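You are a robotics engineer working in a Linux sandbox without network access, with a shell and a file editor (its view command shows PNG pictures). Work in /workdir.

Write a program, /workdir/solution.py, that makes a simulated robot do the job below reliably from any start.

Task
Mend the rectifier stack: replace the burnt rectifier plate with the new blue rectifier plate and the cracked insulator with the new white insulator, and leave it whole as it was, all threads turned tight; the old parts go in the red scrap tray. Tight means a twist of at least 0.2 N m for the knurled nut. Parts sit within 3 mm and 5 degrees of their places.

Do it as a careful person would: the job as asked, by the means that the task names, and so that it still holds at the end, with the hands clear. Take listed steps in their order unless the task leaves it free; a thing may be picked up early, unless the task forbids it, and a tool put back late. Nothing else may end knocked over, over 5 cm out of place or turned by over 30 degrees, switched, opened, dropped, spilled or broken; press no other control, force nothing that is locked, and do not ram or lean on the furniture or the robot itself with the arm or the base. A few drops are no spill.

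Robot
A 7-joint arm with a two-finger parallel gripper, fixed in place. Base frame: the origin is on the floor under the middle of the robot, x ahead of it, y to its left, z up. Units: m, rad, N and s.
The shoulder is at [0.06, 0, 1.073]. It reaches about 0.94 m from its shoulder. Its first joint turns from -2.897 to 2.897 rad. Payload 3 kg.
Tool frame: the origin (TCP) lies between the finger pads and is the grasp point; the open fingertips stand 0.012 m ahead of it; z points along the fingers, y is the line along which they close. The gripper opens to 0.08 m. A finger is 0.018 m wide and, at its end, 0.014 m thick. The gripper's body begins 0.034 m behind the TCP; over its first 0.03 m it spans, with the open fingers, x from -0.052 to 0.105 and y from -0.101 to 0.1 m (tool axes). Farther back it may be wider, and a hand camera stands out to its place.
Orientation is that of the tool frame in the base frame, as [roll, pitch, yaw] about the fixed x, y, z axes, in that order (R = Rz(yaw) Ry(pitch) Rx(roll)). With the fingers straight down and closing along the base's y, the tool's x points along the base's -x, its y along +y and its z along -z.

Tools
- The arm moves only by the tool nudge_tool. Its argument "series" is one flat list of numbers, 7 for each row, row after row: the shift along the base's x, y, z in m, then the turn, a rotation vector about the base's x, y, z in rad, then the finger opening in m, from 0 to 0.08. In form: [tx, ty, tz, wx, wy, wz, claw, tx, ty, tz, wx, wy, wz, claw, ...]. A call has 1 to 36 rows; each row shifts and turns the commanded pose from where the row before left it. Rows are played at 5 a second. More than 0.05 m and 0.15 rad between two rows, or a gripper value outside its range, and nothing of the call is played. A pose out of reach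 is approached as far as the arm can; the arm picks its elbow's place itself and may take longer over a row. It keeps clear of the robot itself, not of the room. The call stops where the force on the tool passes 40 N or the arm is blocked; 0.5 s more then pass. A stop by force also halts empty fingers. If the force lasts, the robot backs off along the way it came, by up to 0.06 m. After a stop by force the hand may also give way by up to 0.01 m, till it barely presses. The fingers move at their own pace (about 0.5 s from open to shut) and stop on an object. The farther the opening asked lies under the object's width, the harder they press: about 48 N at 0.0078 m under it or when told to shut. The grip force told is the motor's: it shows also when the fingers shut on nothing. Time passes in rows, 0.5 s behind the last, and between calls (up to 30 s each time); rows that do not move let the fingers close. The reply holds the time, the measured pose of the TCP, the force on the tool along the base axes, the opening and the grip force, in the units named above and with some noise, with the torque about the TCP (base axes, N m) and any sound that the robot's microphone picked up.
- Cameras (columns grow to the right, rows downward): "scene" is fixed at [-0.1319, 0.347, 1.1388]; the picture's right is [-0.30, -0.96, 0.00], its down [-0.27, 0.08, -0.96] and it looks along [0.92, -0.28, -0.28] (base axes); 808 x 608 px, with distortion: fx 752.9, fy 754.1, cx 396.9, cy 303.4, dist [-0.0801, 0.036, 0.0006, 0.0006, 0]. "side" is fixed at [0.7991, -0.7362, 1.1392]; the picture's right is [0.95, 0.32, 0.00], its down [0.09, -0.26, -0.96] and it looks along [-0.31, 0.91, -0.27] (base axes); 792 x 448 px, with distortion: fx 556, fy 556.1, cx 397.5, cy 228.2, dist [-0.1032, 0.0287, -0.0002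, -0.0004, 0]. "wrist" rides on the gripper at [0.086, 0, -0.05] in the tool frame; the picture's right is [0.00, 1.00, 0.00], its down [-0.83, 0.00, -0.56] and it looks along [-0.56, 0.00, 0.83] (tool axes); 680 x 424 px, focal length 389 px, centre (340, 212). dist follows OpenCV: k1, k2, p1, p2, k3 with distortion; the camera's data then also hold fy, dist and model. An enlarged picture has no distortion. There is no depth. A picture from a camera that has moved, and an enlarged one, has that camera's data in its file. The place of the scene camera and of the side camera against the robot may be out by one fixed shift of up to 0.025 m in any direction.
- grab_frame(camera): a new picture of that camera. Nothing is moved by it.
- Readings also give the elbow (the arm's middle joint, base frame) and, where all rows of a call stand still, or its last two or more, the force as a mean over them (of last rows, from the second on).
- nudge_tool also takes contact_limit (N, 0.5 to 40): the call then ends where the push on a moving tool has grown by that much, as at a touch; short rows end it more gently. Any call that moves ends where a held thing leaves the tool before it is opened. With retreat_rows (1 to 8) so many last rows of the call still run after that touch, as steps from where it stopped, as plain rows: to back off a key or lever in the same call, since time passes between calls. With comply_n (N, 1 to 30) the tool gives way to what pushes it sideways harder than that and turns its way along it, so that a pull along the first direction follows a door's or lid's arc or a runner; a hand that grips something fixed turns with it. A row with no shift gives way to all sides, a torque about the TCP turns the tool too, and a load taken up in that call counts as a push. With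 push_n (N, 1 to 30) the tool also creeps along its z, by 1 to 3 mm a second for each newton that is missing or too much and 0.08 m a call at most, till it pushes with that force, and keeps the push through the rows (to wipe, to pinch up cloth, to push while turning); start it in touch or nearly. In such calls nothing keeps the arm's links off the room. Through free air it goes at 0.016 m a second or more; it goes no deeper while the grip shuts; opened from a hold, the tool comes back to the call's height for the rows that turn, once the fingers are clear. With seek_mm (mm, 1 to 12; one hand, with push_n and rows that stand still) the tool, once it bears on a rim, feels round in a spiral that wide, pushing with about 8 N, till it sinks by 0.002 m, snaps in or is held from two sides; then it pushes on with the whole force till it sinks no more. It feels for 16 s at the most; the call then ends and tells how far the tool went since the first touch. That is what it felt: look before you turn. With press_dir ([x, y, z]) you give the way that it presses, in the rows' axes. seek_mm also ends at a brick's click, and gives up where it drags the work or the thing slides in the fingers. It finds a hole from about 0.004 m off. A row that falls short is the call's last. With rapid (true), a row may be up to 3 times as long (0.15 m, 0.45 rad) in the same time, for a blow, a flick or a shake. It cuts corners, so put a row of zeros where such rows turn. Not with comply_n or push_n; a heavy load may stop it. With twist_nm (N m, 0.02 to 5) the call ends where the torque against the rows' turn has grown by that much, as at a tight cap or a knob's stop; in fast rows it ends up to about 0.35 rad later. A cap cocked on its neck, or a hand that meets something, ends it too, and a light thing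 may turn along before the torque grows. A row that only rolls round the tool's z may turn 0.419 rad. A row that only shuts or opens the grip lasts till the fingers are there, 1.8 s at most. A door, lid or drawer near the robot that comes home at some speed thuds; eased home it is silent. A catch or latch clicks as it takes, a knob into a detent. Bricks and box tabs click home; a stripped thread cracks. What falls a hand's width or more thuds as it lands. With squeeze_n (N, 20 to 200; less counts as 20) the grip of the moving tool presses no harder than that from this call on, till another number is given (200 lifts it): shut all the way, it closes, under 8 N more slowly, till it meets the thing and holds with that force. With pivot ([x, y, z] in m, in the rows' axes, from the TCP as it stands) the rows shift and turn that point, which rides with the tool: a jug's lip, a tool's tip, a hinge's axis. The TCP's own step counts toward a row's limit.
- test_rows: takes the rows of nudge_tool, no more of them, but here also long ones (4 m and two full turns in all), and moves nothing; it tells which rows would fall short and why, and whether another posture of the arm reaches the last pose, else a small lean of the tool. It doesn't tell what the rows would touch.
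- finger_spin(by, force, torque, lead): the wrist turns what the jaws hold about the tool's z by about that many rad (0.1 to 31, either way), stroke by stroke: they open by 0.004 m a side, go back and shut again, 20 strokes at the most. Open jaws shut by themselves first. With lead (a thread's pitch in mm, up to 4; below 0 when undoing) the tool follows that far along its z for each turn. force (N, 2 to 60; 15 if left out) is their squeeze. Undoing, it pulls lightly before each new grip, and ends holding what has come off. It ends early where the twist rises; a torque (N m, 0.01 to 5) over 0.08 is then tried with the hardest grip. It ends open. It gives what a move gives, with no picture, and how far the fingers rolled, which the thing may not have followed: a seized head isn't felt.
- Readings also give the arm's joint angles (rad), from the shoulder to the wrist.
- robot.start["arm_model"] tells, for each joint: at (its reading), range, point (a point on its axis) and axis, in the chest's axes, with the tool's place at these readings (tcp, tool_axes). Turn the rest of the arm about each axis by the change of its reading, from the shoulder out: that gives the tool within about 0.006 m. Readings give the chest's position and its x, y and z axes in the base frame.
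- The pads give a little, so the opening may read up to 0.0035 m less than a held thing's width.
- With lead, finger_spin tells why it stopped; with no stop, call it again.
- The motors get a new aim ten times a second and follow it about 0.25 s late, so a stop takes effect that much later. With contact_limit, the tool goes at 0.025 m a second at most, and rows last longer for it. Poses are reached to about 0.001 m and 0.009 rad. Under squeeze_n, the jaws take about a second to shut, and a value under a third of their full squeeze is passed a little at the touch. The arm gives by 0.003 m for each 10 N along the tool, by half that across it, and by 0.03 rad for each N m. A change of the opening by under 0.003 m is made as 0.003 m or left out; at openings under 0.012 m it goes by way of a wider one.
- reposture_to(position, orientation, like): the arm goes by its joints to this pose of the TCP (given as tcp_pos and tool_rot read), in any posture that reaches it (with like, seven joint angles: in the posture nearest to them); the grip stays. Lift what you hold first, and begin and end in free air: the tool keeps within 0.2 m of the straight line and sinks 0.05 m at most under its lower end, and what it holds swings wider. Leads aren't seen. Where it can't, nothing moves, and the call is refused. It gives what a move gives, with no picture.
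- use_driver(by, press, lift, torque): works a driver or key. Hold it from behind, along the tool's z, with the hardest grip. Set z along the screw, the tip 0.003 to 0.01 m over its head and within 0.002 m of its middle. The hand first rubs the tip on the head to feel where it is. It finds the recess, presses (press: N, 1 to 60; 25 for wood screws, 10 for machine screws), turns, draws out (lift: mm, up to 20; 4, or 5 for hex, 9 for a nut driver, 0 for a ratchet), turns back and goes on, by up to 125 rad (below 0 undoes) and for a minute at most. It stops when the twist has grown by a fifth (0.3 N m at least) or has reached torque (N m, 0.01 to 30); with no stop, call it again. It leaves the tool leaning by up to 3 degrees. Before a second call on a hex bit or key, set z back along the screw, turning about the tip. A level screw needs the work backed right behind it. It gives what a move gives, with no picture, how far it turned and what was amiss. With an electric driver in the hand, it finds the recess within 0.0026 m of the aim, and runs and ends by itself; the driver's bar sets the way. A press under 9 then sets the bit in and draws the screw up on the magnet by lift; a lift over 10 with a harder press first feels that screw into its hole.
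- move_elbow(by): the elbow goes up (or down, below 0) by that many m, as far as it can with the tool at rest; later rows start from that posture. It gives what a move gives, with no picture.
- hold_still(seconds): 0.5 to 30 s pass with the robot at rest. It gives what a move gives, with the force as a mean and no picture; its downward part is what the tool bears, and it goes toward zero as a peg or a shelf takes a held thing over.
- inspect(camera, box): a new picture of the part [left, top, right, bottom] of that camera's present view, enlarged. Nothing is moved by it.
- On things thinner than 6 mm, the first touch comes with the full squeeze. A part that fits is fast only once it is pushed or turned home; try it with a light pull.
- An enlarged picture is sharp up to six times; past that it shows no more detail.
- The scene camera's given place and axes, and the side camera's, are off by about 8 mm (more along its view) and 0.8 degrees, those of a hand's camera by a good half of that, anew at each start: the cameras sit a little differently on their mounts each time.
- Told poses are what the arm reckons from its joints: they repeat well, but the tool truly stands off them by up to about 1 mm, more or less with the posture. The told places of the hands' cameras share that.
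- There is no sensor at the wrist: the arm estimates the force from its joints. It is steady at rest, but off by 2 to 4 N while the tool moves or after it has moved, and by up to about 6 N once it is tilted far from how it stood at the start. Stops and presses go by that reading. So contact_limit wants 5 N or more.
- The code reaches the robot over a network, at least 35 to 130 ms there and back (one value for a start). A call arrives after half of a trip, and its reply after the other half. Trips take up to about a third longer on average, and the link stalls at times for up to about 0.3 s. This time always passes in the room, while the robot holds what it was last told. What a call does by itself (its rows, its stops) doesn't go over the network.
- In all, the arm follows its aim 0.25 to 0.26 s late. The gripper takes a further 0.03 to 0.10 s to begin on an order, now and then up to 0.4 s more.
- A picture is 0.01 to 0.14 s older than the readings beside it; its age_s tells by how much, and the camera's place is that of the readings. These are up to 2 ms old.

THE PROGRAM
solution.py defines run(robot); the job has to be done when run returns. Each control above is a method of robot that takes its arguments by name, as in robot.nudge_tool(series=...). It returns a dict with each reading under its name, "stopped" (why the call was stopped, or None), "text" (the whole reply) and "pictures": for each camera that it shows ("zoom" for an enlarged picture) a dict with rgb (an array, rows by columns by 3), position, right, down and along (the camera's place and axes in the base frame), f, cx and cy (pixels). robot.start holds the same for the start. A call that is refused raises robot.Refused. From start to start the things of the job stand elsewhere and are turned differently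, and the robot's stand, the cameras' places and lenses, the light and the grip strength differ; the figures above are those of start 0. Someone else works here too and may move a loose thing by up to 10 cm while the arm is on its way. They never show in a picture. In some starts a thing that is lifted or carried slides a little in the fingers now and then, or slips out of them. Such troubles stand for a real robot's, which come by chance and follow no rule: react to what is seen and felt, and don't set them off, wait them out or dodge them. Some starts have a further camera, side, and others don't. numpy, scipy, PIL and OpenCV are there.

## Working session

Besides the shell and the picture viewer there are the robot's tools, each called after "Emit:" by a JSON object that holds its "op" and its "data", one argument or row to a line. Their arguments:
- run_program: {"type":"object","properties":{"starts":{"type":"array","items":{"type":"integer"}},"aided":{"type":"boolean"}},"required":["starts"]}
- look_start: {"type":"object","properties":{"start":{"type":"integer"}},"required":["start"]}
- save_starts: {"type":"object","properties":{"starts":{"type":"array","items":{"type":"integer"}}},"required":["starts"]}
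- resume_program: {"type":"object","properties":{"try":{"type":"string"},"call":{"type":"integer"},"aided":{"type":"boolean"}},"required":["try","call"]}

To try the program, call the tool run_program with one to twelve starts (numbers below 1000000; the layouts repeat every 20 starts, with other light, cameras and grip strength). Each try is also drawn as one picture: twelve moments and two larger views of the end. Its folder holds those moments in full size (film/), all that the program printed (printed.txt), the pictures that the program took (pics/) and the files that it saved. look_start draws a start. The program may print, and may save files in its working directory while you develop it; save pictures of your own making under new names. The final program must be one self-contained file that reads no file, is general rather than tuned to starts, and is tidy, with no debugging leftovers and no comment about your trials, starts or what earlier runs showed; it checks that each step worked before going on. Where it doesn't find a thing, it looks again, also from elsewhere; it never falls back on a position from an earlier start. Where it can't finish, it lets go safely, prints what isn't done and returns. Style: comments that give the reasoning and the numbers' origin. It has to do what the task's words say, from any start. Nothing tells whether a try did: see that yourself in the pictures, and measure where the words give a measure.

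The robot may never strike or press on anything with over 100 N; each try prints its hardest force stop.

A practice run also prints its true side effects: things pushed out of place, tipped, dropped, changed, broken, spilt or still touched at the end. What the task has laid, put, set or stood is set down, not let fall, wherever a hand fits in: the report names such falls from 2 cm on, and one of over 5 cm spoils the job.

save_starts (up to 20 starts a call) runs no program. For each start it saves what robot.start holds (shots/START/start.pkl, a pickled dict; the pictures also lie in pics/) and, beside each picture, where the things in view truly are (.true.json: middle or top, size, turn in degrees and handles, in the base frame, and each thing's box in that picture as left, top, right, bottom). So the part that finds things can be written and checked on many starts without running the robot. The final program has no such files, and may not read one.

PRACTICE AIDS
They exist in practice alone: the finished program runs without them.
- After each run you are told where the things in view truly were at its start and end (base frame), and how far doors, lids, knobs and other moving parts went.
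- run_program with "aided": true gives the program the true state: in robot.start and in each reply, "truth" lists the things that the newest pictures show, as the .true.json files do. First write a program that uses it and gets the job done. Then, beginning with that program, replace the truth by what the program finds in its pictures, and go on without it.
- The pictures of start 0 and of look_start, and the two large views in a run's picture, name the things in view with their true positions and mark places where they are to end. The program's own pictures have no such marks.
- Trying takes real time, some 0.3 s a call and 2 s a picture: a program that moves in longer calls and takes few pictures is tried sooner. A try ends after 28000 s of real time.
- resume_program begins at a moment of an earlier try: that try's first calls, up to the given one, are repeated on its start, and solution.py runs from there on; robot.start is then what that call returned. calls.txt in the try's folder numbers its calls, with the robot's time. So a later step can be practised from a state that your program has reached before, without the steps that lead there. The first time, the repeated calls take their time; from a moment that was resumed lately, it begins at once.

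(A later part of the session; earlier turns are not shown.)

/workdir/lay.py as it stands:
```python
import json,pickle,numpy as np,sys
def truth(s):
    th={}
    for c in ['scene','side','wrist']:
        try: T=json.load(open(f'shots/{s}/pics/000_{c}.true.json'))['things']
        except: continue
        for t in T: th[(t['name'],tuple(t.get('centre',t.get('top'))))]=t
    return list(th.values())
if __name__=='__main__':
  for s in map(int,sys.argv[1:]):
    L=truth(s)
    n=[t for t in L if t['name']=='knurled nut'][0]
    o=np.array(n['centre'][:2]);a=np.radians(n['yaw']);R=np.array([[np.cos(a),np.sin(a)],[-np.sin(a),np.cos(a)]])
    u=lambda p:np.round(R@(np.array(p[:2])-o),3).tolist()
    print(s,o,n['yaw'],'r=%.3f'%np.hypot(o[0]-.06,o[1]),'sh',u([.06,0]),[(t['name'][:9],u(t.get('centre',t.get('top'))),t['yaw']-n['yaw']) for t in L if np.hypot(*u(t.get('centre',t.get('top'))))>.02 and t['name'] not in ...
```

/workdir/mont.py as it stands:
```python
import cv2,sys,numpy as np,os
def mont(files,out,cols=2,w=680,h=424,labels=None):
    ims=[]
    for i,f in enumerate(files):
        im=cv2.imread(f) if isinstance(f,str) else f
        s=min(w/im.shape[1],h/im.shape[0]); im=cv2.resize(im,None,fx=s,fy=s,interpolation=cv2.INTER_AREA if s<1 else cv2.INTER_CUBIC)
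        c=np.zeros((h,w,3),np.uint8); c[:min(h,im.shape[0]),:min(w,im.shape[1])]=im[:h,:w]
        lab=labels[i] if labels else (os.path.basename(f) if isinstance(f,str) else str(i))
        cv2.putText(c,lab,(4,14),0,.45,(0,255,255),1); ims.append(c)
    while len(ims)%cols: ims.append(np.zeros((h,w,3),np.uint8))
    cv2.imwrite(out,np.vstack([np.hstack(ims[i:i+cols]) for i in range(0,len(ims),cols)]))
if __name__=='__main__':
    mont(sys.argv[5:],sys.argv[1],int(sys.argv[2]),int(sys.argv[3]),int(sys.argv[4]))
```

View /workdir/v/a.png

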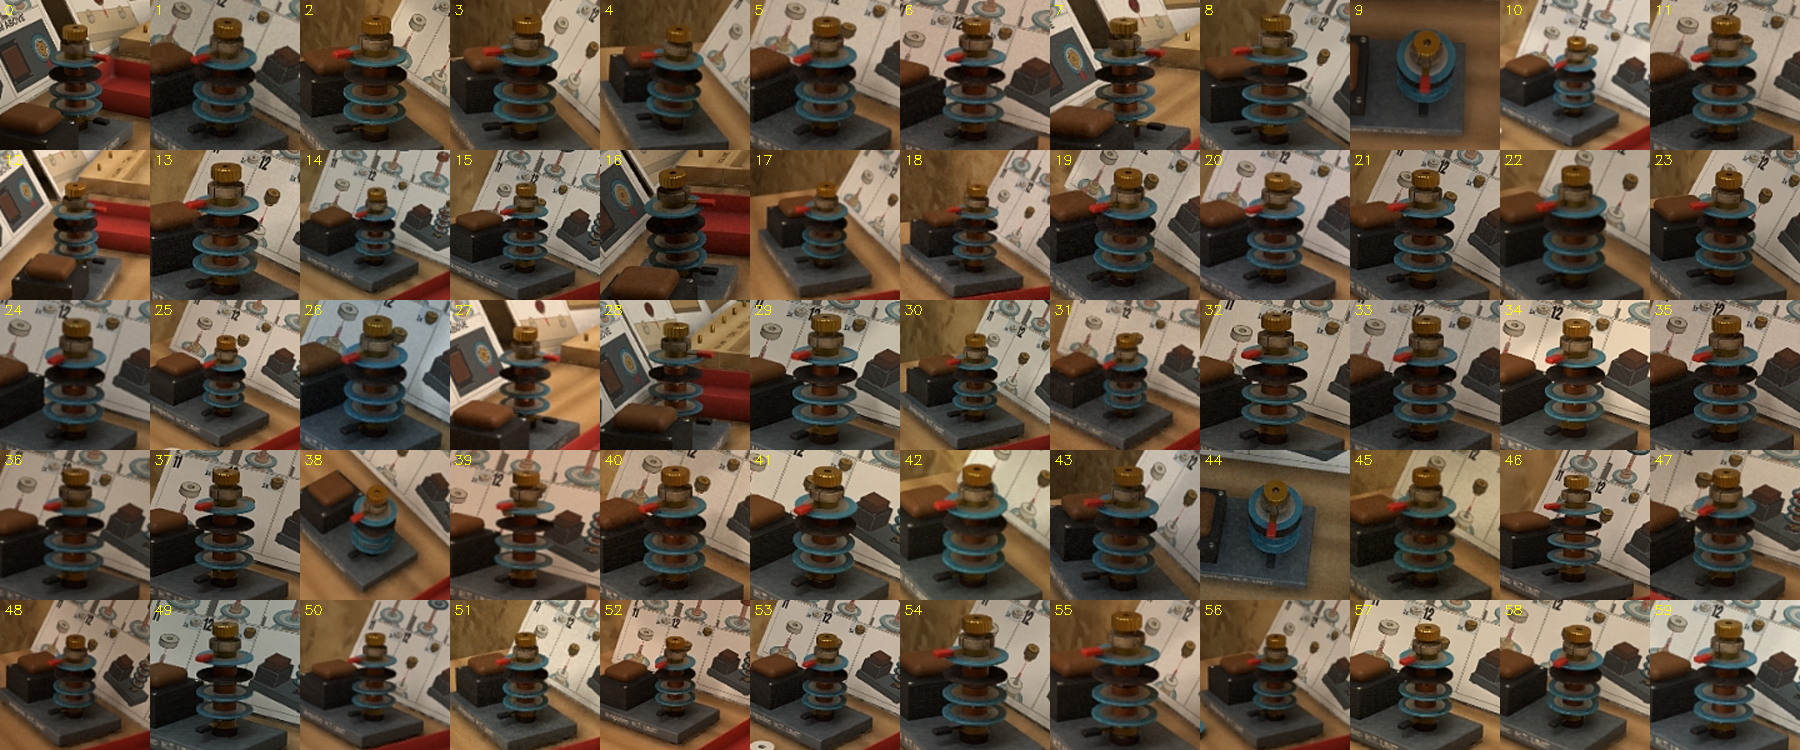

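```bash
cd /workdir; mkdir -p src; cat > vis0.py <<'E'
import numpy as np, cv2
from scipy.spatial.transform import Rotation
from scipy.optimize import least_squares
MM=1e-3
UP=np.array([0,0,1.0])
def unit(v): return v/np.linalg.norm(v,axis=-1,keepdims=True)
class View:
    def __init__(self, picture, mount=np.zeros(6)):
        self.picture = picture
        self.rgb = np.asarray(picture["rgb"])
        told = np.array([picture["right"], picture["down"], picture["along"]], float).T
        told = Rotation.from_matrix(told).as_matrix()
        self.place = np.array(picture["position"], float) + told @ mount[:3]
        self.axes = told @ Rotation.from_rotvec(mount[3:6]).as_matrix()
        self.focal = np.array([picture["f"], picture.get("fy") or picture["f"]], float)*(1+mount[6] if len(mount)>6 else 1)
        self.centre = np.array([picture["cx"], picture["cy"]], float)+OFF
        dist = picture.get("dist")
        self.dist = np.zeros(5) if dist is None else np.array(dist, float)
        self.size = np.array(self.rgb.shape[1::-1])
    def project(self, points):
        q = (np.asarray(points) - self.place) @ self.axes
        xy = q[..., :2] / np.maximum(q[..., 2:], 1e-4)
        r2 = np.minimum((xy ** 2).sum(-1, keepdims=True), 1.0)
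        return xy * (1 + self.dist[0] * r2 + self.dist[1] * r2 ** 2) * self.focal + self.centre
    def rays(self, pixels):
        seen = xy = (np.asarray(pixels, float) - self.centre) / self.focal
        for _ in range(4):
            r2 = (xy ** 2).sum(-1, keepdims=True)
            xy = seen / (1 + self.dist[0] * r2 + self.dist[1] * r2 ** 2)
        return unit(np.concatenate([xy, np.ones_like(r2)], -1) @ self.axes.T)
    def on_level(self, pixels, z):
        rays = self.rays(pixels)
        return self.place + rays * ((z - self.place[2]) / np.minimum(rays[..., 2:], -1e-3))
    def sample(self, image, points):
        uv = self.project(points).astype(np.float32)
        return cv2.remap(image, uv[..., 0], uv[..., 1], cv2.INTER_LINEAR, borderMode=cv2.BORDER_REPLICATE)
OFF=-0.5
def tint(rgb):
    log = np.log(np.asarray(rgb, np.float32) + 8)
    return np.stack([log[..., 0] - log[..., 1], log[..., 2] - log[..., 1], 0.5*log[..., 1]], -1)
TEAL,DARK,COPPER,BRASS,STEEL,BEIGE=(62,112,120),(38,27,21),(95,40,14),(140,90,18),(120,100,78),(105,78,52)
def sketch(sin_up):
    solids=[(10.5,28,36,(80,52,12))]
    for foot,c in ((36,TEAL),(53,TEAL),(70,DARK),(87,TEAL)):
        solids+=[(27,foot+6,foot+9,c),(20,foot+9,foot+9,STEEL if c==TEAL else DARK),(11,foot+9,foot+20,COPPER)]
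    solids[-1]=(10.5,96,104,BRASS)
    solids+=[(15,104,112,BEIGE),(12.3,117,127,BRASS)]
    im=np.zeros((140,60,3),np.uint8); cos_up=np.sqrt(1-sin_up**2)
    for r,a,b,c in solids:
        for z in range(a,b+1):
            cv2.ellipse(im,((30,60-(z-96)*cos_up),(2*r,2*r*sin_up),0),c,-1)
    im=im[::3,::3]; v,u=np.nonzero(im.any(-1))
    return (u*3-30)*MM,(60-v*3)*MM,tint(im[v,u])
def spot_stack(view,levels):
    t=tint(cv2.GaussianBlur(view.rgb,(0,0),1.0))
    blue=t[...,1]-t[...,0]
    ridge=cv2.morphologyEx(-t[...,0],cv2.MORPH_TOPHAT,np.ones((25,25),np.uint8))
    mask=((ridge>0.3)&(t[...,0]<0.0)).astype(np.uint8)
    mask=cv2.dilate(mask,np.ones((41,41),np.uint8))
    v,u=np.nonzero(mask[::2,::2]); px=np.stack([u,v],-1)*2.0
    rays=view.rays(px); best=(-1,None)
    bins=np.round(-rays[:,2]*12)
    for b in np.unique(bins[bins>0]):
        t_,w_,model=sketch(b/12); model=model-model.mean(0); model/=np.linalg.norm(model)
        sel=np.nonzero(bins==b)[0][:30000]
        across=unit(np.cross(rays[sel],UP)); up=np.cross(across,rays[sel])
        for z in levels:
            P=view.on_level(px[sel],z)
            a=(view.project(P+across*0.01)-px[sel]).astype(np.float32)*100; c=(view.project(P+up*0.01)-px[sel]).astype(np.float32)*100
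            uv=px[sel,None].astype(np.float32)+a[:,None]*t_[:,None].astype(np.float32)+c[:,None]*w_[:,None].astype(np.float32)
            s=cv2.remap(t,uv,None,cv2.INTER_NEAREST,borderMode=cv2.BORDER_REPLICATE)
            s-=s.mean(1,keepdims=True); s=s.reshape(len(s),-1)
            sc=s@model.ravel()/np.sqrt((s*s).sum(1)+len(t_)*0.01)
            i=sc.argmax()
            if sc[i]>best[0]: best=(sc[i],P[i])
    return best
E
cat > t1.py <<'E'
from vis0 import *
import pickle,time,sys
from lay import truth
for s in range(int(sys.argv[1]),60,2):
    d=pickle.load(open(f'shots/{s}/start.pkl','rb'))
    n=np.array([t for t in truth(s) if 'nut' in t['name']][0]['centre']); n[2]=.836
    o=[]
    for c in ('scene','side'):
        t0=time.time(); sc,P=spot_stack(View(d['pictures'][c]),np.arange(.74,.95,.033))
        o.append('%s %.2f %s %.1fs'%(c,sc,np.round((P-n)*1000).astype(int),time.time()-t0))
    print(s,*o,flush=True)
E
export OMP_NUM_THREADS=1; python3 t1.py 0 > o0 & python3 t1.py 1 > o1; wait; cat o0 o1
```

```text
0 scene 0.65 [ 96 -52 -30] 2.2s side 0.66 [  1  72 -30] 3.5s
2 scene 0.75 [-6 18  3] 3.5s side 0.62 [ 37 -11 -30] 1.1s
4 scene 0.72 [-17  29 -30] 4.1s side 0.57 [122 -26 -63] 1.1s
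6 scene 0.69 [ 6 17  3] 2.7s side 0.63 [ 76  -3 -30] 1.2s
8 scene 0.75 [-11  46   3] 3.1s side 0.54 [ 88 -25 -30] 2.4s
10 scene 0.67 [ 15 139 -63] 3.2s side 0.64 [ 78   0 -30] 1.7s
12 scene 0.71 [ 36 -38 -30] 1.7s side 0.72 [-17  39 -30] 3.8s
14 scene 0.70 [-31  81 -30] 3.2s side 0.63 [ 52  -8 -30] 1.6s
16 scene 0.71 [ 77 -39 -30] 2.4s side 0.63 [ 26 -15   3] 2.9s
18 scene 0.65 [ -5  62 -30] 4.2s side 0.60 [101 -11 -30] 1.5s
20 scene 0.71 [-4 16  3] 3.3s side 0.66 [ 75 -17 -30] 1.5s
22 scene 0.70 [-23  -2   3] 3.4s side 0.60 [ -7 -19   3] 0.7s
24 scene 0.66 [  8  77 -30] 2.6s side 0.60 [110  14 -30] 1.4s
26 scene 0.75 [ -7  62 -30] 4.0s side 0.57 [149 -31 -30] 2.5s
28 scene 0.66 [ 41 -33 -30] 1.8s side 0.64 [-20 -16   3] 2.6s
30 scene 0.68 [-4 33  3] 3.8s side 0.62 [ 45 -14 -30] 1.3s
32 scene 0.65 [ 37  63 -30] 3.2s side 0.50 [  3 -10   3] 2.7s
34 scene 0.67 [ 11 -16   3] 2.7s side 0.57 [ 37 -18   3] 1.7s
36 scene 0.67 [ -2 -49   3] 2.9s side 0.63 [-19 -15   3] 1.1s
38 scene 0.77 [  5  58 -63] 4.1s side 0.69 [ 72 -29 -30] 1.7s
40 scene 0.71 [-25  -4   3] 3.4s side 0.60 [ 65  -4 -30] 0.9s
42 scene 0.75 [15 15  3] 4.0s side 0.66 [ 97  -9 -30] 1.4s
44 scene 0.74 [ 31  16 -30] 1.8s side 0.72 [  2  53 -30] 4.4s
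46 scene 0.69 [-32  14   3] 2.9s side 0.62 [ 80 -43 -30] 1.0s
48 scene 0.70 [-16  64 -30] 3.0s side 0.72 [ 22 -18 -30] 1.6s
50 scene 0.70 [-25  89 -30] 2.7s side 0.59 [ 71   4 -30] 1.3s
52 scene 0.68 [20 39  3] 3.3s side 0.71 [ 44   7 -30] 1.6s
54 scene 0.70 [30 12  3] 3.9s side 0.63 [ 7 13  3] 1.3s
56 scene 0.65 [-42  60 -30] 3.5s side 0.65 [ 43   1 -30] 1.0s
58 scene 0.76 [7 8 3] 3.1s side 0.67 [ 64 -34 -30] 1.8s
1 scene 0.73 [ -3 -12   3] 4.9s side 0.62 [-170   98  -96] 3.1s
3 scene 0.76 [-15  26   3] 3.3s side 0.63 [ 59   2 -30] 1.5s
5 scene 0.72 [ 62  63 -30] 3.0s side 0.63 [ 46 -68 -30] 1.3s
7 scene 0.66 [61 -7  3] 1.9s side 0.69 [ 27  79 -30] 2.5s
9 scene 0.75 [  0   0 -30] 1.5s side 0.59 [ 44 -10 -30] 1.3s
11 scene 0.69 [12  3  3] 3.4s side 0.55 [194 -38 -63] 1.5s
13 scene 0.70 [-7 -9  3] 3.0s side 0.66 [ 97  10 -30] 1.2s
15 scene 0.68 [ -2  39 -30] 3.2s side 0.63 [ 94 -27 -30] 1.6s
17 scene 0.73 [ 3 16  3] 3.4s side 0.55 [22 13  3] 1.2s
19 scene 0.75 [-15  12   3] 4.6s side 0.71 [  3 -15   3] 1.8s
21 scene 0.70 [-16 -22   3] 3.5s side 0.62 [ 68  19 -30] 1.2s
23 scene 0.71 [-17  86 -30] 4.6s side 0.64 [118  -7 -30] 1.1s
25 scene 0.70 [102  64 -30] 3.1s side 0.70 [ 49 -42 -30] 1.2s
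27 scene 0.62 [ 61  -7 -30] 1.4s side 0.67 [-46  88 -30] 2.3s
29 scene 0.73 [-5  0  3] 2.6s side 0.62 [101 -49 -63] 1.6s
31 scene 0.72 [  0  37 -30] 2.3s side 0.66 [ 37 -16   3] 1.7s
33 scene 0.69 [-48  30   3] 3.0s side 0.62 [ 97  31 -30] 1.3s
35 scene 0.71 [-19  15   3] 3.0s side 0.62 [ 61 -32 -30] 1.3s
37 scene 0.69 [-9  7  3] 2.9s side 0.62 [ 75 -20 -30] 1.3s
39 scene 0.69 [13 62  3] 1.8s side 0.51 [135 -21 -30] 3.0s
41 scene 0.77 [  2  21 -30] 2.7s side 0.63 [ 82  62 -30] 1.3s
43 scene 0.76 [11 18  3] 4.4s side 0.65 [34  2  3] 0.9s
45 scene 0.68 [11  0  3] 4.4s side 0.68 [ 17 -20   3] 1.6s
47 scene 0.72 [22 26  3] 3.2s side 0.57 [118 -24 -30] 1.4s
49 scene 0.67 [-4 20  3] 3.3s side 0.58 [ 5 15  3] 1.1s
51 scene 0.69 [-15  43 -30] 3.2s side 0.60 [ -3 -25   3] 1.3s
53 scene 0.71 [  6 -15   3] 4.0s side 0.64 [ 78  22 -30] 1.5s
55 scene 0.74 [ 7 20  3] 3.4s side 0.55 [100 -29 -30] 1.2s
57 scene 0.72 [ 10  42 -30] 3.4s side 0.65 [ 7 15  3] 1.5s
59 scene 0.67 [14 13  3] 3.4s side 0.53 [-3 10  3] 2.1s
```

```bash
cd /workdir; cat > io_.py <<'E'
import cv2,json,glob,numpy as np
def load(f):
    d=json.load(open(f[:-4]+'.json')); d['rgb']=cv2.imread(f)[...,::-1].copy(); return d
def pics(run,kind=''): return sorted(glob.glob(f'runs/{run}/pics/*{kind}.png'),key=lambda f:int(f.split('/')[-1].split('_')[0]))
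E
cat > t2.py <<'E'
import vis0,sys,itertools,time
from vis0 import *
from io_ import *
np.set_printoptions(precision=2,suppress=True,linewidth=150)
def matches(P):
    sift=cv2.SIFT_create(2000,contrastThreshold=0.02,enable_precise_upscale=True); F=[]
    for p in P:
        k,d=sift.detectAndCompute(cv2.cvtColor(p['rgb'],cv2.COLOR_RGB2GRAY),None); F.append((np.array([q.pt for q in k]),d))
    out=[]
    for i,j in itertools.combinations(range(len(P)),2):
        m=cv2.BFMatcher().knnMatch(F[i][1],F[j][1],k=2); m=[a for a,b in m if a.distance<.7*b.distance]
        out.append((i,j,F[i][0][[a.queryIdx for a in m]],F[j][0][[a.trainIdx for a in m]]))
    return out
def miss(m,P,M):
    V=[View(p,m) for p in P]; r=[]
    for i,j,a,b in M:
        ra,rb=V[i].rays(a),V[j].rays(b); t=unit(V[j].place-V[i].place)
        na,nb=np.cross(ra,t),np.cross(rb,t)
        r.append(389*(na*rb).sum(1)/np.sqrt((na**2).sum(1)+(nb**2).sum(1)))
    return r
def calib(P,n=6):
    M=matches(P); m=np.zeros(n)
    for gate,sc in((30,4),(4,1),(1,.3)):
        r=miss(m,P,M); M=[(i,j,a[abs(e)<gate],b[abs(e)<gate]) for (i,j,a,b),e in zip(M,r)]
        m=least_squares(lambda m:np.concatenate(miss(m,P,M)),m,loss='cauchy',f_scale=sc,x_scale=.003).x
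    r=miss(m,P,M)
    print(m*1000,'rms',np.concatenate(r).std(),[len(e) for e in r]); return m
def meet(V,px):
    A=np.zeros((3,3));b=np.zeros(3)
    for v,p in zip(V,px):
        d=unit(p-v.place); Q=np.eye(3)-np.outer(d,d); A+=Q;b+=Q@v.place
    return np.linalg.solve(A,b)
def rect(v,c,half,res):
    g=np.arange(-round(half/res),round(half/res)+1)*res; X,Y=np.meshgrid(g,g)
    return v.sample(v.rgb,c+np.stack([X,Y,0*X],-1))
def ring(v,c,radii,reach,res):
    im=np.log(cv2.GaussianBlur(rect(v,c,reach+max(radii)+3*res,res).astype(np.float32),(0,0),1)+20)
    gx,gy=cv2.Sobel(im,-1,1,0)/8,cv2.Sobel(im,-1,0,1)/8
    a,b,n=(gx*gx-gy*gy).sum(-1),2*(gx*gy).sum(-1),(gx*gx+gy*gy).sum(-1)
    n=n+0.05**2; a/=n;b/=n
    k=round(max(radii)/res)+2; X,Y=np.meshgrid(np.arange(-k,k+1),np.arange(-k,k+1)); ph=np.arctan2(Y,X); W=0
    for r in radii:
        w=np.clip(1-abs(np.hypot(X,Y)-r/res),0,1); W=W+w/w.sum()/len(radii)
    S=sum(cv2.matchTemplate(f,(W*t(2*ph)).astype(np.float32),cv2.TM_CCORR) for f,t in((a,np.cos),(b,np.sin)))
    j,i=np.unravel_index(S.argmax(),S.shape); h=S.shape[0]//2
    return c+np.array([i-h,j-h,0])*res,S.max()
if __name__=='__main__':
  for run,c in(('005_start0',[.7106,.1237,.8667]),('005_start1',[.465,.64,.8667])):
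    W=[load(f) for f in pics(run,'wrist')[1:8]]; Z=[load(f) for f in pics(run,'zoom')[:6]]
    print(np.array(W[1]['right'])*1e3-np.array(Z[0]['right'])*1e3,np.array(W[2]['along'])*1e3-np.array(Z[1]['along'])*1e3,np.array(W[2]['position'])*1e3-np.array(Z[1]['position'])*1e3)
    for n,P in((6,W),(7,W),(6,W+Z),(6,Z)):
        m=calib(P,n); V=[View(z,m) for z in Z]
        hits=[ring(v,np.array(c),[.0032,.0118],.008,.0001) for v in V]
        p=meet(V,[h[0] for h in hits])
        print('   nut',(p-c)*1e3,np.array([(v.on_level(v.project(h[0]),p[2])-p)[:2]*1e3 for v,h in zip(V,hits)]).ravel())
E
python3 t2.py
```

```text
[0.  0.1 0.3] [-0.7 -0.2 -0.1] [ 0.1  0.  -0.1]
[ 1.79 -2.17  5.1  -1.52  4.73 -3.24] rms 0.3826298271901427 [155, 68, 59, 132, 75, 57, 128, 126, 162, 162, 131, 111, 64, 149, 102, 59, 140, 77, 70, 76, 132]
   nut [1.12 0.09 0.24] [-0.05  0.18  0.19  0.14 -0.19 -0.17 -0.01  0.13  0.12 -0.14 -0.1  -0.07]
[ 1.89 -2.6   4.1  -2.88  4.13 -2.61  6.14] rms 0.37608411891301774 [155, 68, 56, 132, 75, 57, 128, 125, 162, 161, 126, 111, 64, 149, 102, 59, 141, 77, 70, 76, 131]
   nut [ 1.08  0.08 -0.02] [ 0.04  0.24  0.22  0.04 -0.26 -0.08  0.05  0.15  0.03 -0.27 -0.06  0.04]
[ 2.12 -2.    5.06 -1.03  4.11 -4.91] rms 0.37399444346916993 [155, 68, 59, 130, 74, 57, 2, 3, 9, 21, 1, 18, 128, 125, 160, 162, 133, 34, 10, 15, 39, 1, 50, 112, 64, 149, 102, 9, 54, 23, 40, 0, 45, 59, 140, 79, 10, 12, 68, 44, 2, 43, 70, 75, 5, 5, 1, 75, 0, 14, 132, 7, 10, 24, 42, 18, 36, 34, 18, 22, 57, 1, 108, 21, 39, 32, 10, 75, 6, 10, 7, 18, 7, 4, 27, 2, 66, 4]
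   nut [0.94 0.26 0.4 ] [ 0.04  0.22  0.09 -0.06 -0.02 -0.12 -0.12  0.06  0.16 -0.16 -0.15  0.03]
[ 2.13 -1.29  5.36  2.62  3.81 -4.96] rms 0.292375627363584 [21, 36, 32, 10, 75, 6, 10, 7, 18, 9, 4, 27, 2, 66, 4]
   nut [1.   0.26 0.55] [-0.1   0.05  0.03  0.05  0.02 -0.1  -0.15 -0.1   0.16 -0.08 -0.02  0.13]
[ 0.  -0.1  0. ] [-0.3 -0.5 -0.1] [0.1 0.1 0. ]
[ 3.56  1.85  3.73  1.24 -0.07 -6.91] rms 0.29850981266210475 [147, 61, 66, 113, 79, 61, 128, 122, 163, 175, 136, 108, 67, 155, 117, 65, 154, 100, 73, 57, 141]
   nut [-0.73 -0.91  0.2 ] [-0.08  0.26  0.13 -0.38  0.01  0.23  0.02 -0.01  0.22 -0.08 -0.18  0.01]
[ 3.53  2.    4.15  1.8   0.13 -7.16 -2.73] rms 0.3008385626893252 [147, 61, 66, 113, 79, 61, 128, 122, 163, 175, 138, 108, 67, 155, 117, 65, 154, 101, 74, 57, 141]
   nut [-0.72 -0.82  0.19] [-0.08  0.18  0.13 -0.36  0.02  0.24  0.02  0.01  0.22 -0.06 -0.18  0.03]
[ 3.34  1.86  3.59  1.24  0.4  -5.67] rms 0.29518686193807 [148, 61, 66, 113, 79, 61, 18, 12, 13, 24, 5, 31, 128, 122, 163, 171, 136, 34, 21, 27, 37, 7, 49, 109, 65, 155, 118, 27, 64, 41, 57, 13, 54, 65, 153, 100, 30, 28, 72, 43, 10, 58, 72, 57, 3, 6, 4, 87, 0, 17, 141, 23, 28, 34, 44, 22, 50, 41, 21, 31, 64, 13, 0, 48, 51, 41, 43, 105, 33, 16, 28, 46, 25, 29, 67, 16, 48, 24]
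   nut [-0.56 -0.85  0.16] [-0.04  0.23  0.04 -0.22 -0.13  0.09  0.05 -0.01  0.26 -0.12 -0.15  0.09]
[ 3.14  2.08  3.57  2.11  0.81 -4.36] rms 0.27843946437626615 [47, 52, 41, 43, 107, 34, 16, 29, 47, 25, 33, 67, 16, 48, 24]
   nut [-0.44 -0.87  0.3 ] [-0.06  0.15 -0.   -0.16 -0.12  0.05  0.03 -0.01  0.24 -0.06 -0.07  0.07]/workdir/vis0.py:6: RuntimeWarning: invalid value encountered in divide
  def unit(v): return v/np.linalg.norm(v,axis=-1,keepdims=True)
```

```bash
cd /workdir; cat > t3.py <<'E'
from t2 import *
from mont import mont
run='005_start1'
W=[load(f) for f in pics(run,'wrist')[1:8]]; m=calib(W)
def V(n): return View(load(f'runs/{run}/pics/{n:03d}_zoom.png'),m)
dz=0.0003; o=np.array([-.0007,-.0008,dz])
ims=[];labs=[]
for name,n,c,radii in(('nut',70,[.406,.539,.755],[3.2,12]),('lug',109,[.465,.5415,.748],[4.6,10.4]),('plate',128,[.576,.47,.749],[4.6,11.3,20,27]),('spacer',147,[.431,.48,.748],[4.6,10.8]),('crack',89,[.61,.581,.752],[4.5,15]),
   ('nutS',23,[.465,.64,.8665],[3.2,12]),('crackS',75,[.465,.64,.8513],[15]),('lugS',95,[.465,.64,.8433],[10.4]),('plateS',114,[.465,.64,.8353],[11.3,20,27]),('spacerS',134,[.465,.64,.8263],[10.8]),('burntS',153,[.465,.64,.8183],[27]),('tip',153,[.465,.64,.864],[2])):
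    v=V(n); p,s=ring(v,np.array(c)+o,np.array(radii)*MM,.003,.0001)
    prof=[(r,ring(v,p,[r*MM],0,.0001)[1]) for r in np.arange(1.5,max(radii)+2,.1)]
    pk=[(round(float(r),1),round(float(x),2)) for i,(r,x) in enumerate(prof[1:-1],1) if x>.2 and x>=prof[i-1][1] and x>=prof[i+1][1]]
    print(name,p*1e3,round(s,2),pk)
    h=max(max(radii)*MM*1.25,.008); im=rect(v,p,h,h/200)[...,::-1].copy()
    for r in radii:
        for a in np.arange(0,6.28,.2): cv2.circle(im,(round(200+r*MM/h*200*np.cos(a)),round(200+r*MM/h*200*np.sin(a))),1,(0,255,0),-1)
    ims.append(im);labs.append(name)
mont(ims,'v/a.png',4,400,400,labs)
E
python3 t3.py
```

```text
[ 3.56  1.85  3.73  1.24 -0.07 -6.91] rms 0.29850981266210475 [147, 61, 66, 113, 79, 61, 128, 122, 163, 175, 136, 108, 67, 155, 117, 65, 154, 100, 73, 57, 141]
nut [405.4 538.6 755.3] 0.64 [(3.3, 0.97), (11.8, 0.45)]
lug [464.4 539.3 748.3] 0.49 [(4.4, 0.73), (9.6, 0.21), (9.9, 0.22), (10.8, 0.58)]
plate [575.5 469.3 749.3] 0.76 [(2.1, 0.23), (3.2, 0.43), (4.3, 0.85), (4.6, 0.66), (11.2, 0.86), (20.1, 0.87), (27.0, 0.8), (27.7, 0.23)]
spacer [430.3 478.9 748.3] 0.61 [(4.4, 0.78), (10.0, 0.23), (10.9, 0.69)]
crack [609.  579.9 752.3] 0.69 [(4.2, 0.93), (15.0, 0.83)]
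nutS [464.1 639.2 866.8] 0.54 [(3.4, 0.8), (11.7, 0.59), (12.5, 0.28)]
crackS [464.4 639.2 851.6] 0.63 [(2.2, 0.33), (2.4, 0.33), (2.7, 0.28), (3.9, 0.33), (4.4, 0.48), (4.9, 0.31), (14.9, 0.64)]
lugS [464.4 639.5 843.6] 0.59 [(4.2, 0.46), (4.9, 0.7), (10.6, 0.67), (11.0, 0.6)]
plateS [464.4 639.4 835.6] 0.69 [(4.6, 0.63), (11.2, 0.74), (20.0, 0.8), (26.9, 0.67), (27.5, 0.25)]
spacerS [464.9 638.9 826.6] 0.71 [(3.4, 0.34), (3.7, 0.34), (4.4, 0.51), (10.2, 0.23), (11.0, 0.77)]
burntS [464.7 639.2 818.6] 0.7 [(4.3, 0.48), (27.1, 0.76)]
tip [464.6 639.9 864.3] 0.62 [(1.9, 0.65)]
```

View /workdir/v/a.png

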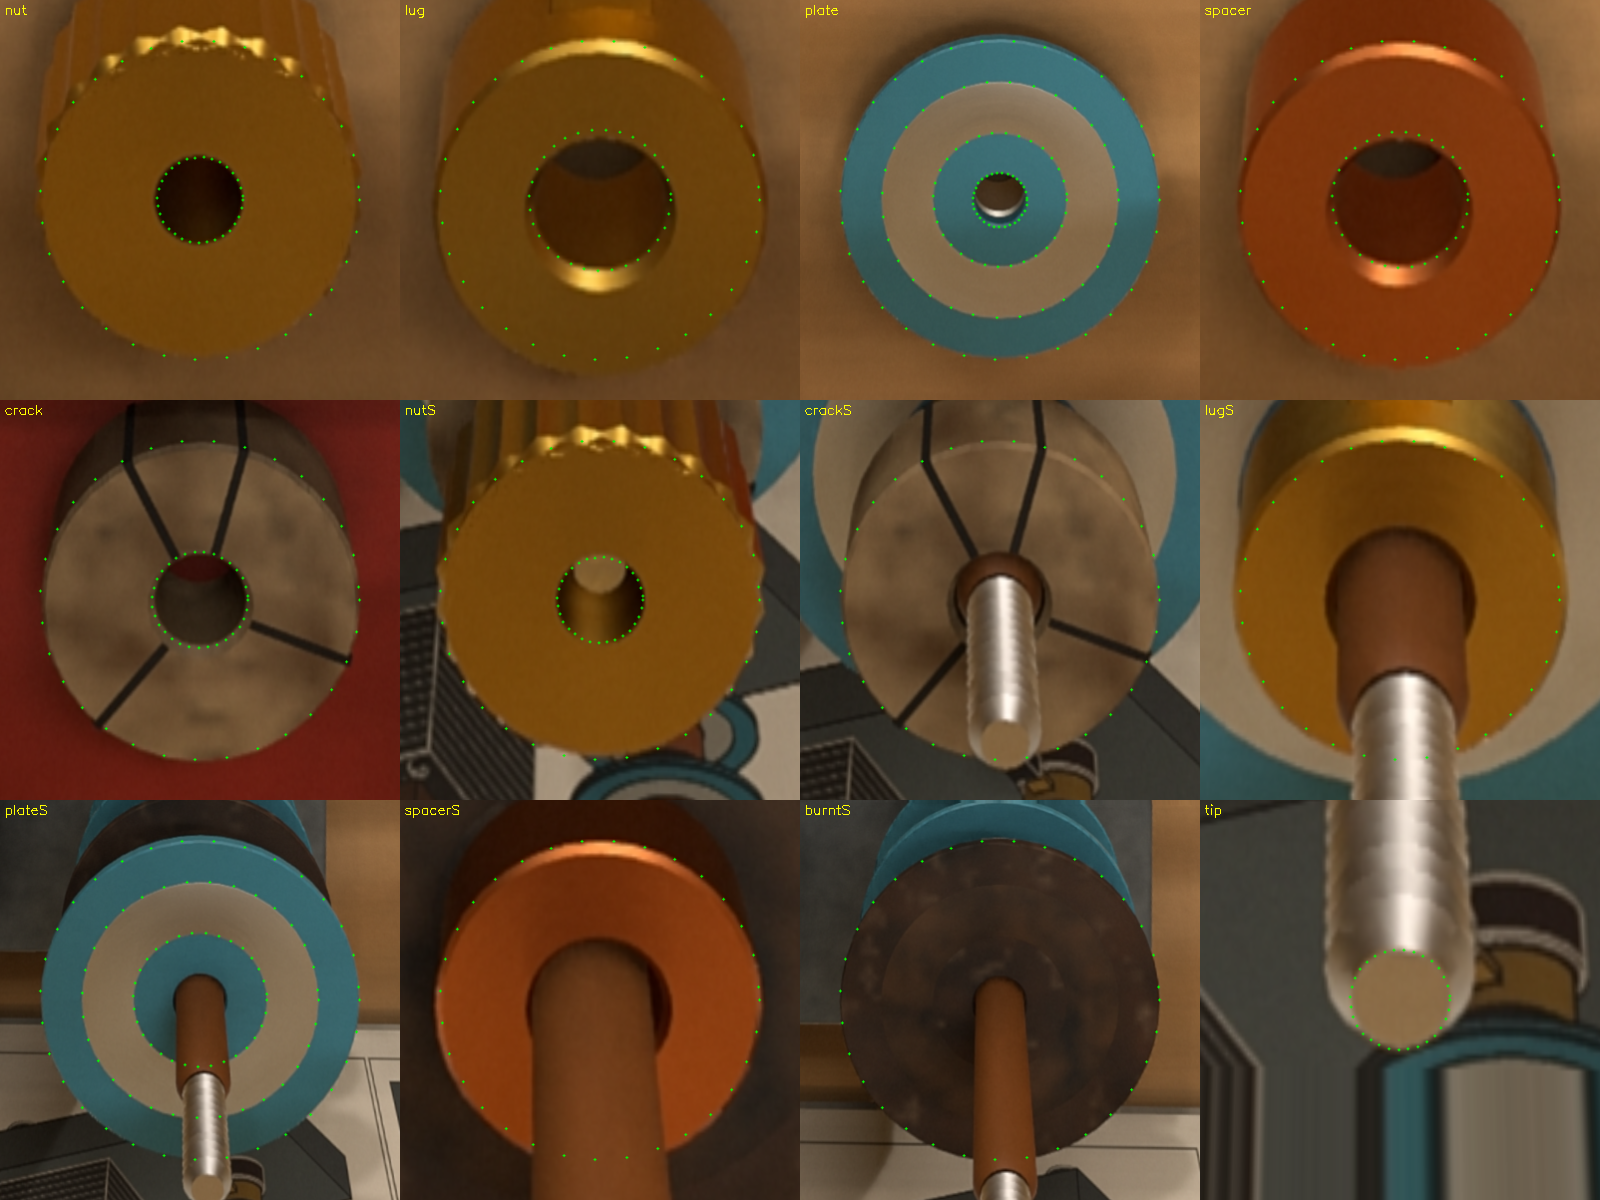

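```bash
cd /workdir; cat > t4.py <<'E'
from t2 import *
from mont import mont
from scipy.optimize import minimize
from scipy.ndimage import map_coordinates
def edges(v):
    if not hasattr(v,'E'):
        im=cv2.GaussianBlur(v.rgb.astype(np.float32),(0,0),1.2)
        g=(cv2.Sobel(im,-1,1,0)+1j*cv2.Sobel(im,-1,0,1))/8
        s=np.sqrt((abs(g)**2).sum(-1))+1e-6
        v.E=(g**2).sum(-1)/s/(s+2.5)
    return v.E
ANG=np.arange(64)*2*np.pi/64
def outline(v,prof,top):
    prof=np.array(prof)*MM
    out=np.stack([np.cos(ANG),np.sin(ANG),0*ANG],-1); tan=np.cross(UP,out)
    pts=prof[1:-1,0,None,None]*out+prof[1:-1,1,None,None]*UP
    st=np.diff(prof,axis=0); nor=-st[:,1,None,None]*out+st[:,0,None,None]*UP
    sight=v.place-top-pts
    seen=((nor[:-1]*sight).sum(-1)>0)*1+((nor[1:]*sight).sum(-1)>0)
    k=seen>0
    return pts[k],np.broadcast_to(tan,pts.shape)[k],1/seen[k]
def score(v,prof,top):
    pts,tan,w=outline(v,prof,top)
    uv=v.project(top+pts); d=v.project(top+pts+tan*1e-4)-uv; d=d[:,1]-1j*d[:,0]; d/=abs(d)
    return np.average((map_coordinates(edges(v),uv.T[::-1],order=1)*d.conj()**2).real,weights=w)
def fit(v,prof,top,dof=2,grid=True):
    if grid:
        g=np.arange(-1.2,1.21,.2)*MM
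        top=max((top+[a,b,0] for a in g for b in g),key=lambda p:score(v,prof,p))
    B=np.array([[1,0,0],[0,1,0],unit(top-v.place)*6])[:dof]*MM
    r=minimize(lambda x:-score(v,prof,top+x@B),np.zeros(dof),method='Nelder-Mead',options=dict(initial_simplex=np.vstack([np.zeros(dof),.15*np.eye(dof)]),xatol=.01,fatol=1e-3))
    return top+r.x@B,-r.fun
def rp(R,H,b,ci,co): return [(b,-H),(b,-ci),(b+ci,0),(R-co,0),(R,-co),(R,-H+co),(R-co,-H)]
def pp(R,H,b,ci,co,m1,m2): p=rp(R,H,b,ci,co); return p[:3]+[(m1,0),(m2,0)]+p[3:]
def draw(v,prof,top):
    im=v.rgb[...,::-1].copy()
    for u in v.project(top+outline(v,prof,top)[0]): cv2.circle(im,tuple(np.round(u).astype(int)),1,(0,255,0),-1)
    return im
if __name__=='__main__':
  run='005_start1'
  W=[load(f) for f in pics(run,'wrist')[1:8]]; m=calib(W)
  def V(n): return View(load(f'runs/{run}/pics/{n:03d}_zoom.png'),m)
  def tcp(v): t=View(v.picture); return t.place+t.axes@[0,0.086*.8267-.05*.5627,0.086*.5627+.05*.8267]
  ims=[]
  for name,f,par,obs in (('spacer',rp,[11,8,4.3,.8,.5],[(147,[430.3,479.3,748.3]),(134,[464.9,639.4,826.6]),(140,-5)]),('lug',rp,[11,8,4.3,.8,.5],[(109,[464.4,539.8,748.3]),(95,[464.4,639.8,843.6]),(101,-5)]),
     ('crack',rp,[15,8,4.3,.8,.5],[(89,[609,580.3,752.3]),(75,[464.4,639.6,851.6]),(81,-5)]),('nut',rp,[12.3,10,3.25,.05,.7],[(70,[405.4,538.6,755.3]),(23,[464.1,639.2,866.8]),(62,-4.4)]),
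     ('plate',pp,[27,2.5,4.3,.6,.3,11.2,20],[(128,[575.5,469.3,749.3]),(114,[464.4,639.4,835.6]),(120,-4)])):
    par=np.array(par,float); O=[]
    for n,p in obs:
        v=V(n)
        if np.isscalar(p): p=ring(v,tcp(v)+[0,0,p*MM],[par[2]*MM,par[0]*MM],.004,.0002)[0]; d=3
        else: p=np.array(p)*MM; d=2
        O.append([v,fit(v,f(*par),p,d)[0],d])
    for it in range(4):
        for k in range(len(par)):
            c=[par+np.eye(len(par))[k]*e for e in np.arange(-.3,.31,.03)*(4 if k==1 else 1)]
            par=max([q for q in c if q.min()>0.01],key=lambda q:sum(score(v,f(*q),p) for v,p,d in O))
        for o in O: o[1]=fit(o[0],f(*par),o[1],o[2])[0]
    print(name,par,[((p-(tcp(v) if d==3 else 0))*1e3,round(score(v,f(*par),p),2)) for v,p,d in O])
    ims.append(draw(O[2][0],f(*par),O[2][1]))
  mont(ims[:3]+ims[4:],'v/a.png',2,680,424)
  ims=[]
  for k in (2,3,4):
    v=View(W[k],m); im=v.rgb[...,::-1].copy()
    for (u0,u1,v0,v1,z0,z1) in((-120,40,-47.5,47.5,4,18),(-106,-54,-32,32,18,52),(-98,-62,-22,22,52,64),(95,195,-100,60,0,28)):
        C=np.array([[a,b,c] for a in(u0,u1) for b in(v0,v1) for c in(z0,z1)])*MM+[.4643,.6392,.7403]; uv=np.round(v.project(C)).astype(int)
        for i in range(8):
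            for b in(1,2,4):
                if i&b: cv2.line(im,tuple(uv[i]),tuple(uv[i^b]),(0,255,0),1)
    ims.append(im)
  mont(ims+[cv2.imread('shots/11/pics/000_scene.png')[0:140,160:380]],'v/b.png',2,680,424)
E
python3 t4.py
```

```text
[ 3.56  1.85  3.73  1.24 -0.07 -6.91] rms 0.29850981266210475 [147, 61, 66, 113, 79, 61, 128, 122, 163, 175, 136, 108, 67, 155, 117, 65, 154, 100, 73, 57, 141]
spacer [11.03  8.    4.42  0.62  0.47] [(array([430.27, 479.63, 748.3 ]), np.float64(0.76)), (array([464.84, 639.49, 826.6 ]), np.float64(0.62)), (array([-0.22,  1.3 , -5.34]), np.float64(0.73))]
lug [10.97  8.    4.42  0.62  0.47] [(array([464.43, 540.14, 748.3 ]), np.float64(0.67)), (array([464.38, 639.58, 843.6 ]), np.float64(0.61)), (array([-0.2 ,  1.69, -5.13]), np.float64(0.72))]
crack [15.    8.24  4.33  0.56  0.44] [(array([609.07, 580.47, 752.3 ]), np.float64(0.7)), (array([464.36, 639.6 , 851.6 ]), np.float64(0.55)), (array([-0.12,  1.22, -5.64]), np.float64(0.6))]
nut [12.3  10.    3.37  0.02  0.7 ] [(array([405.31, 538.55, 755.3 ]), np.float64(0.72)), (array([464.08, 639.1 , 866.8 ]), np.float64(0.67)), (array([-0.25, -0.7 , -4.68]), np.float64(0.74))]
plate [26.97  2.02  4.36  0.33  0.3  11.23 20.  ] [(array([575.48, 469.29, 749.3 ]), np.float64(0.84)), (array([464.42, 639.49, 835.6 ]), np.float64(0.7)), (array([-0.15,  0.63, -4.37]), np.float64(0.63))]
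```

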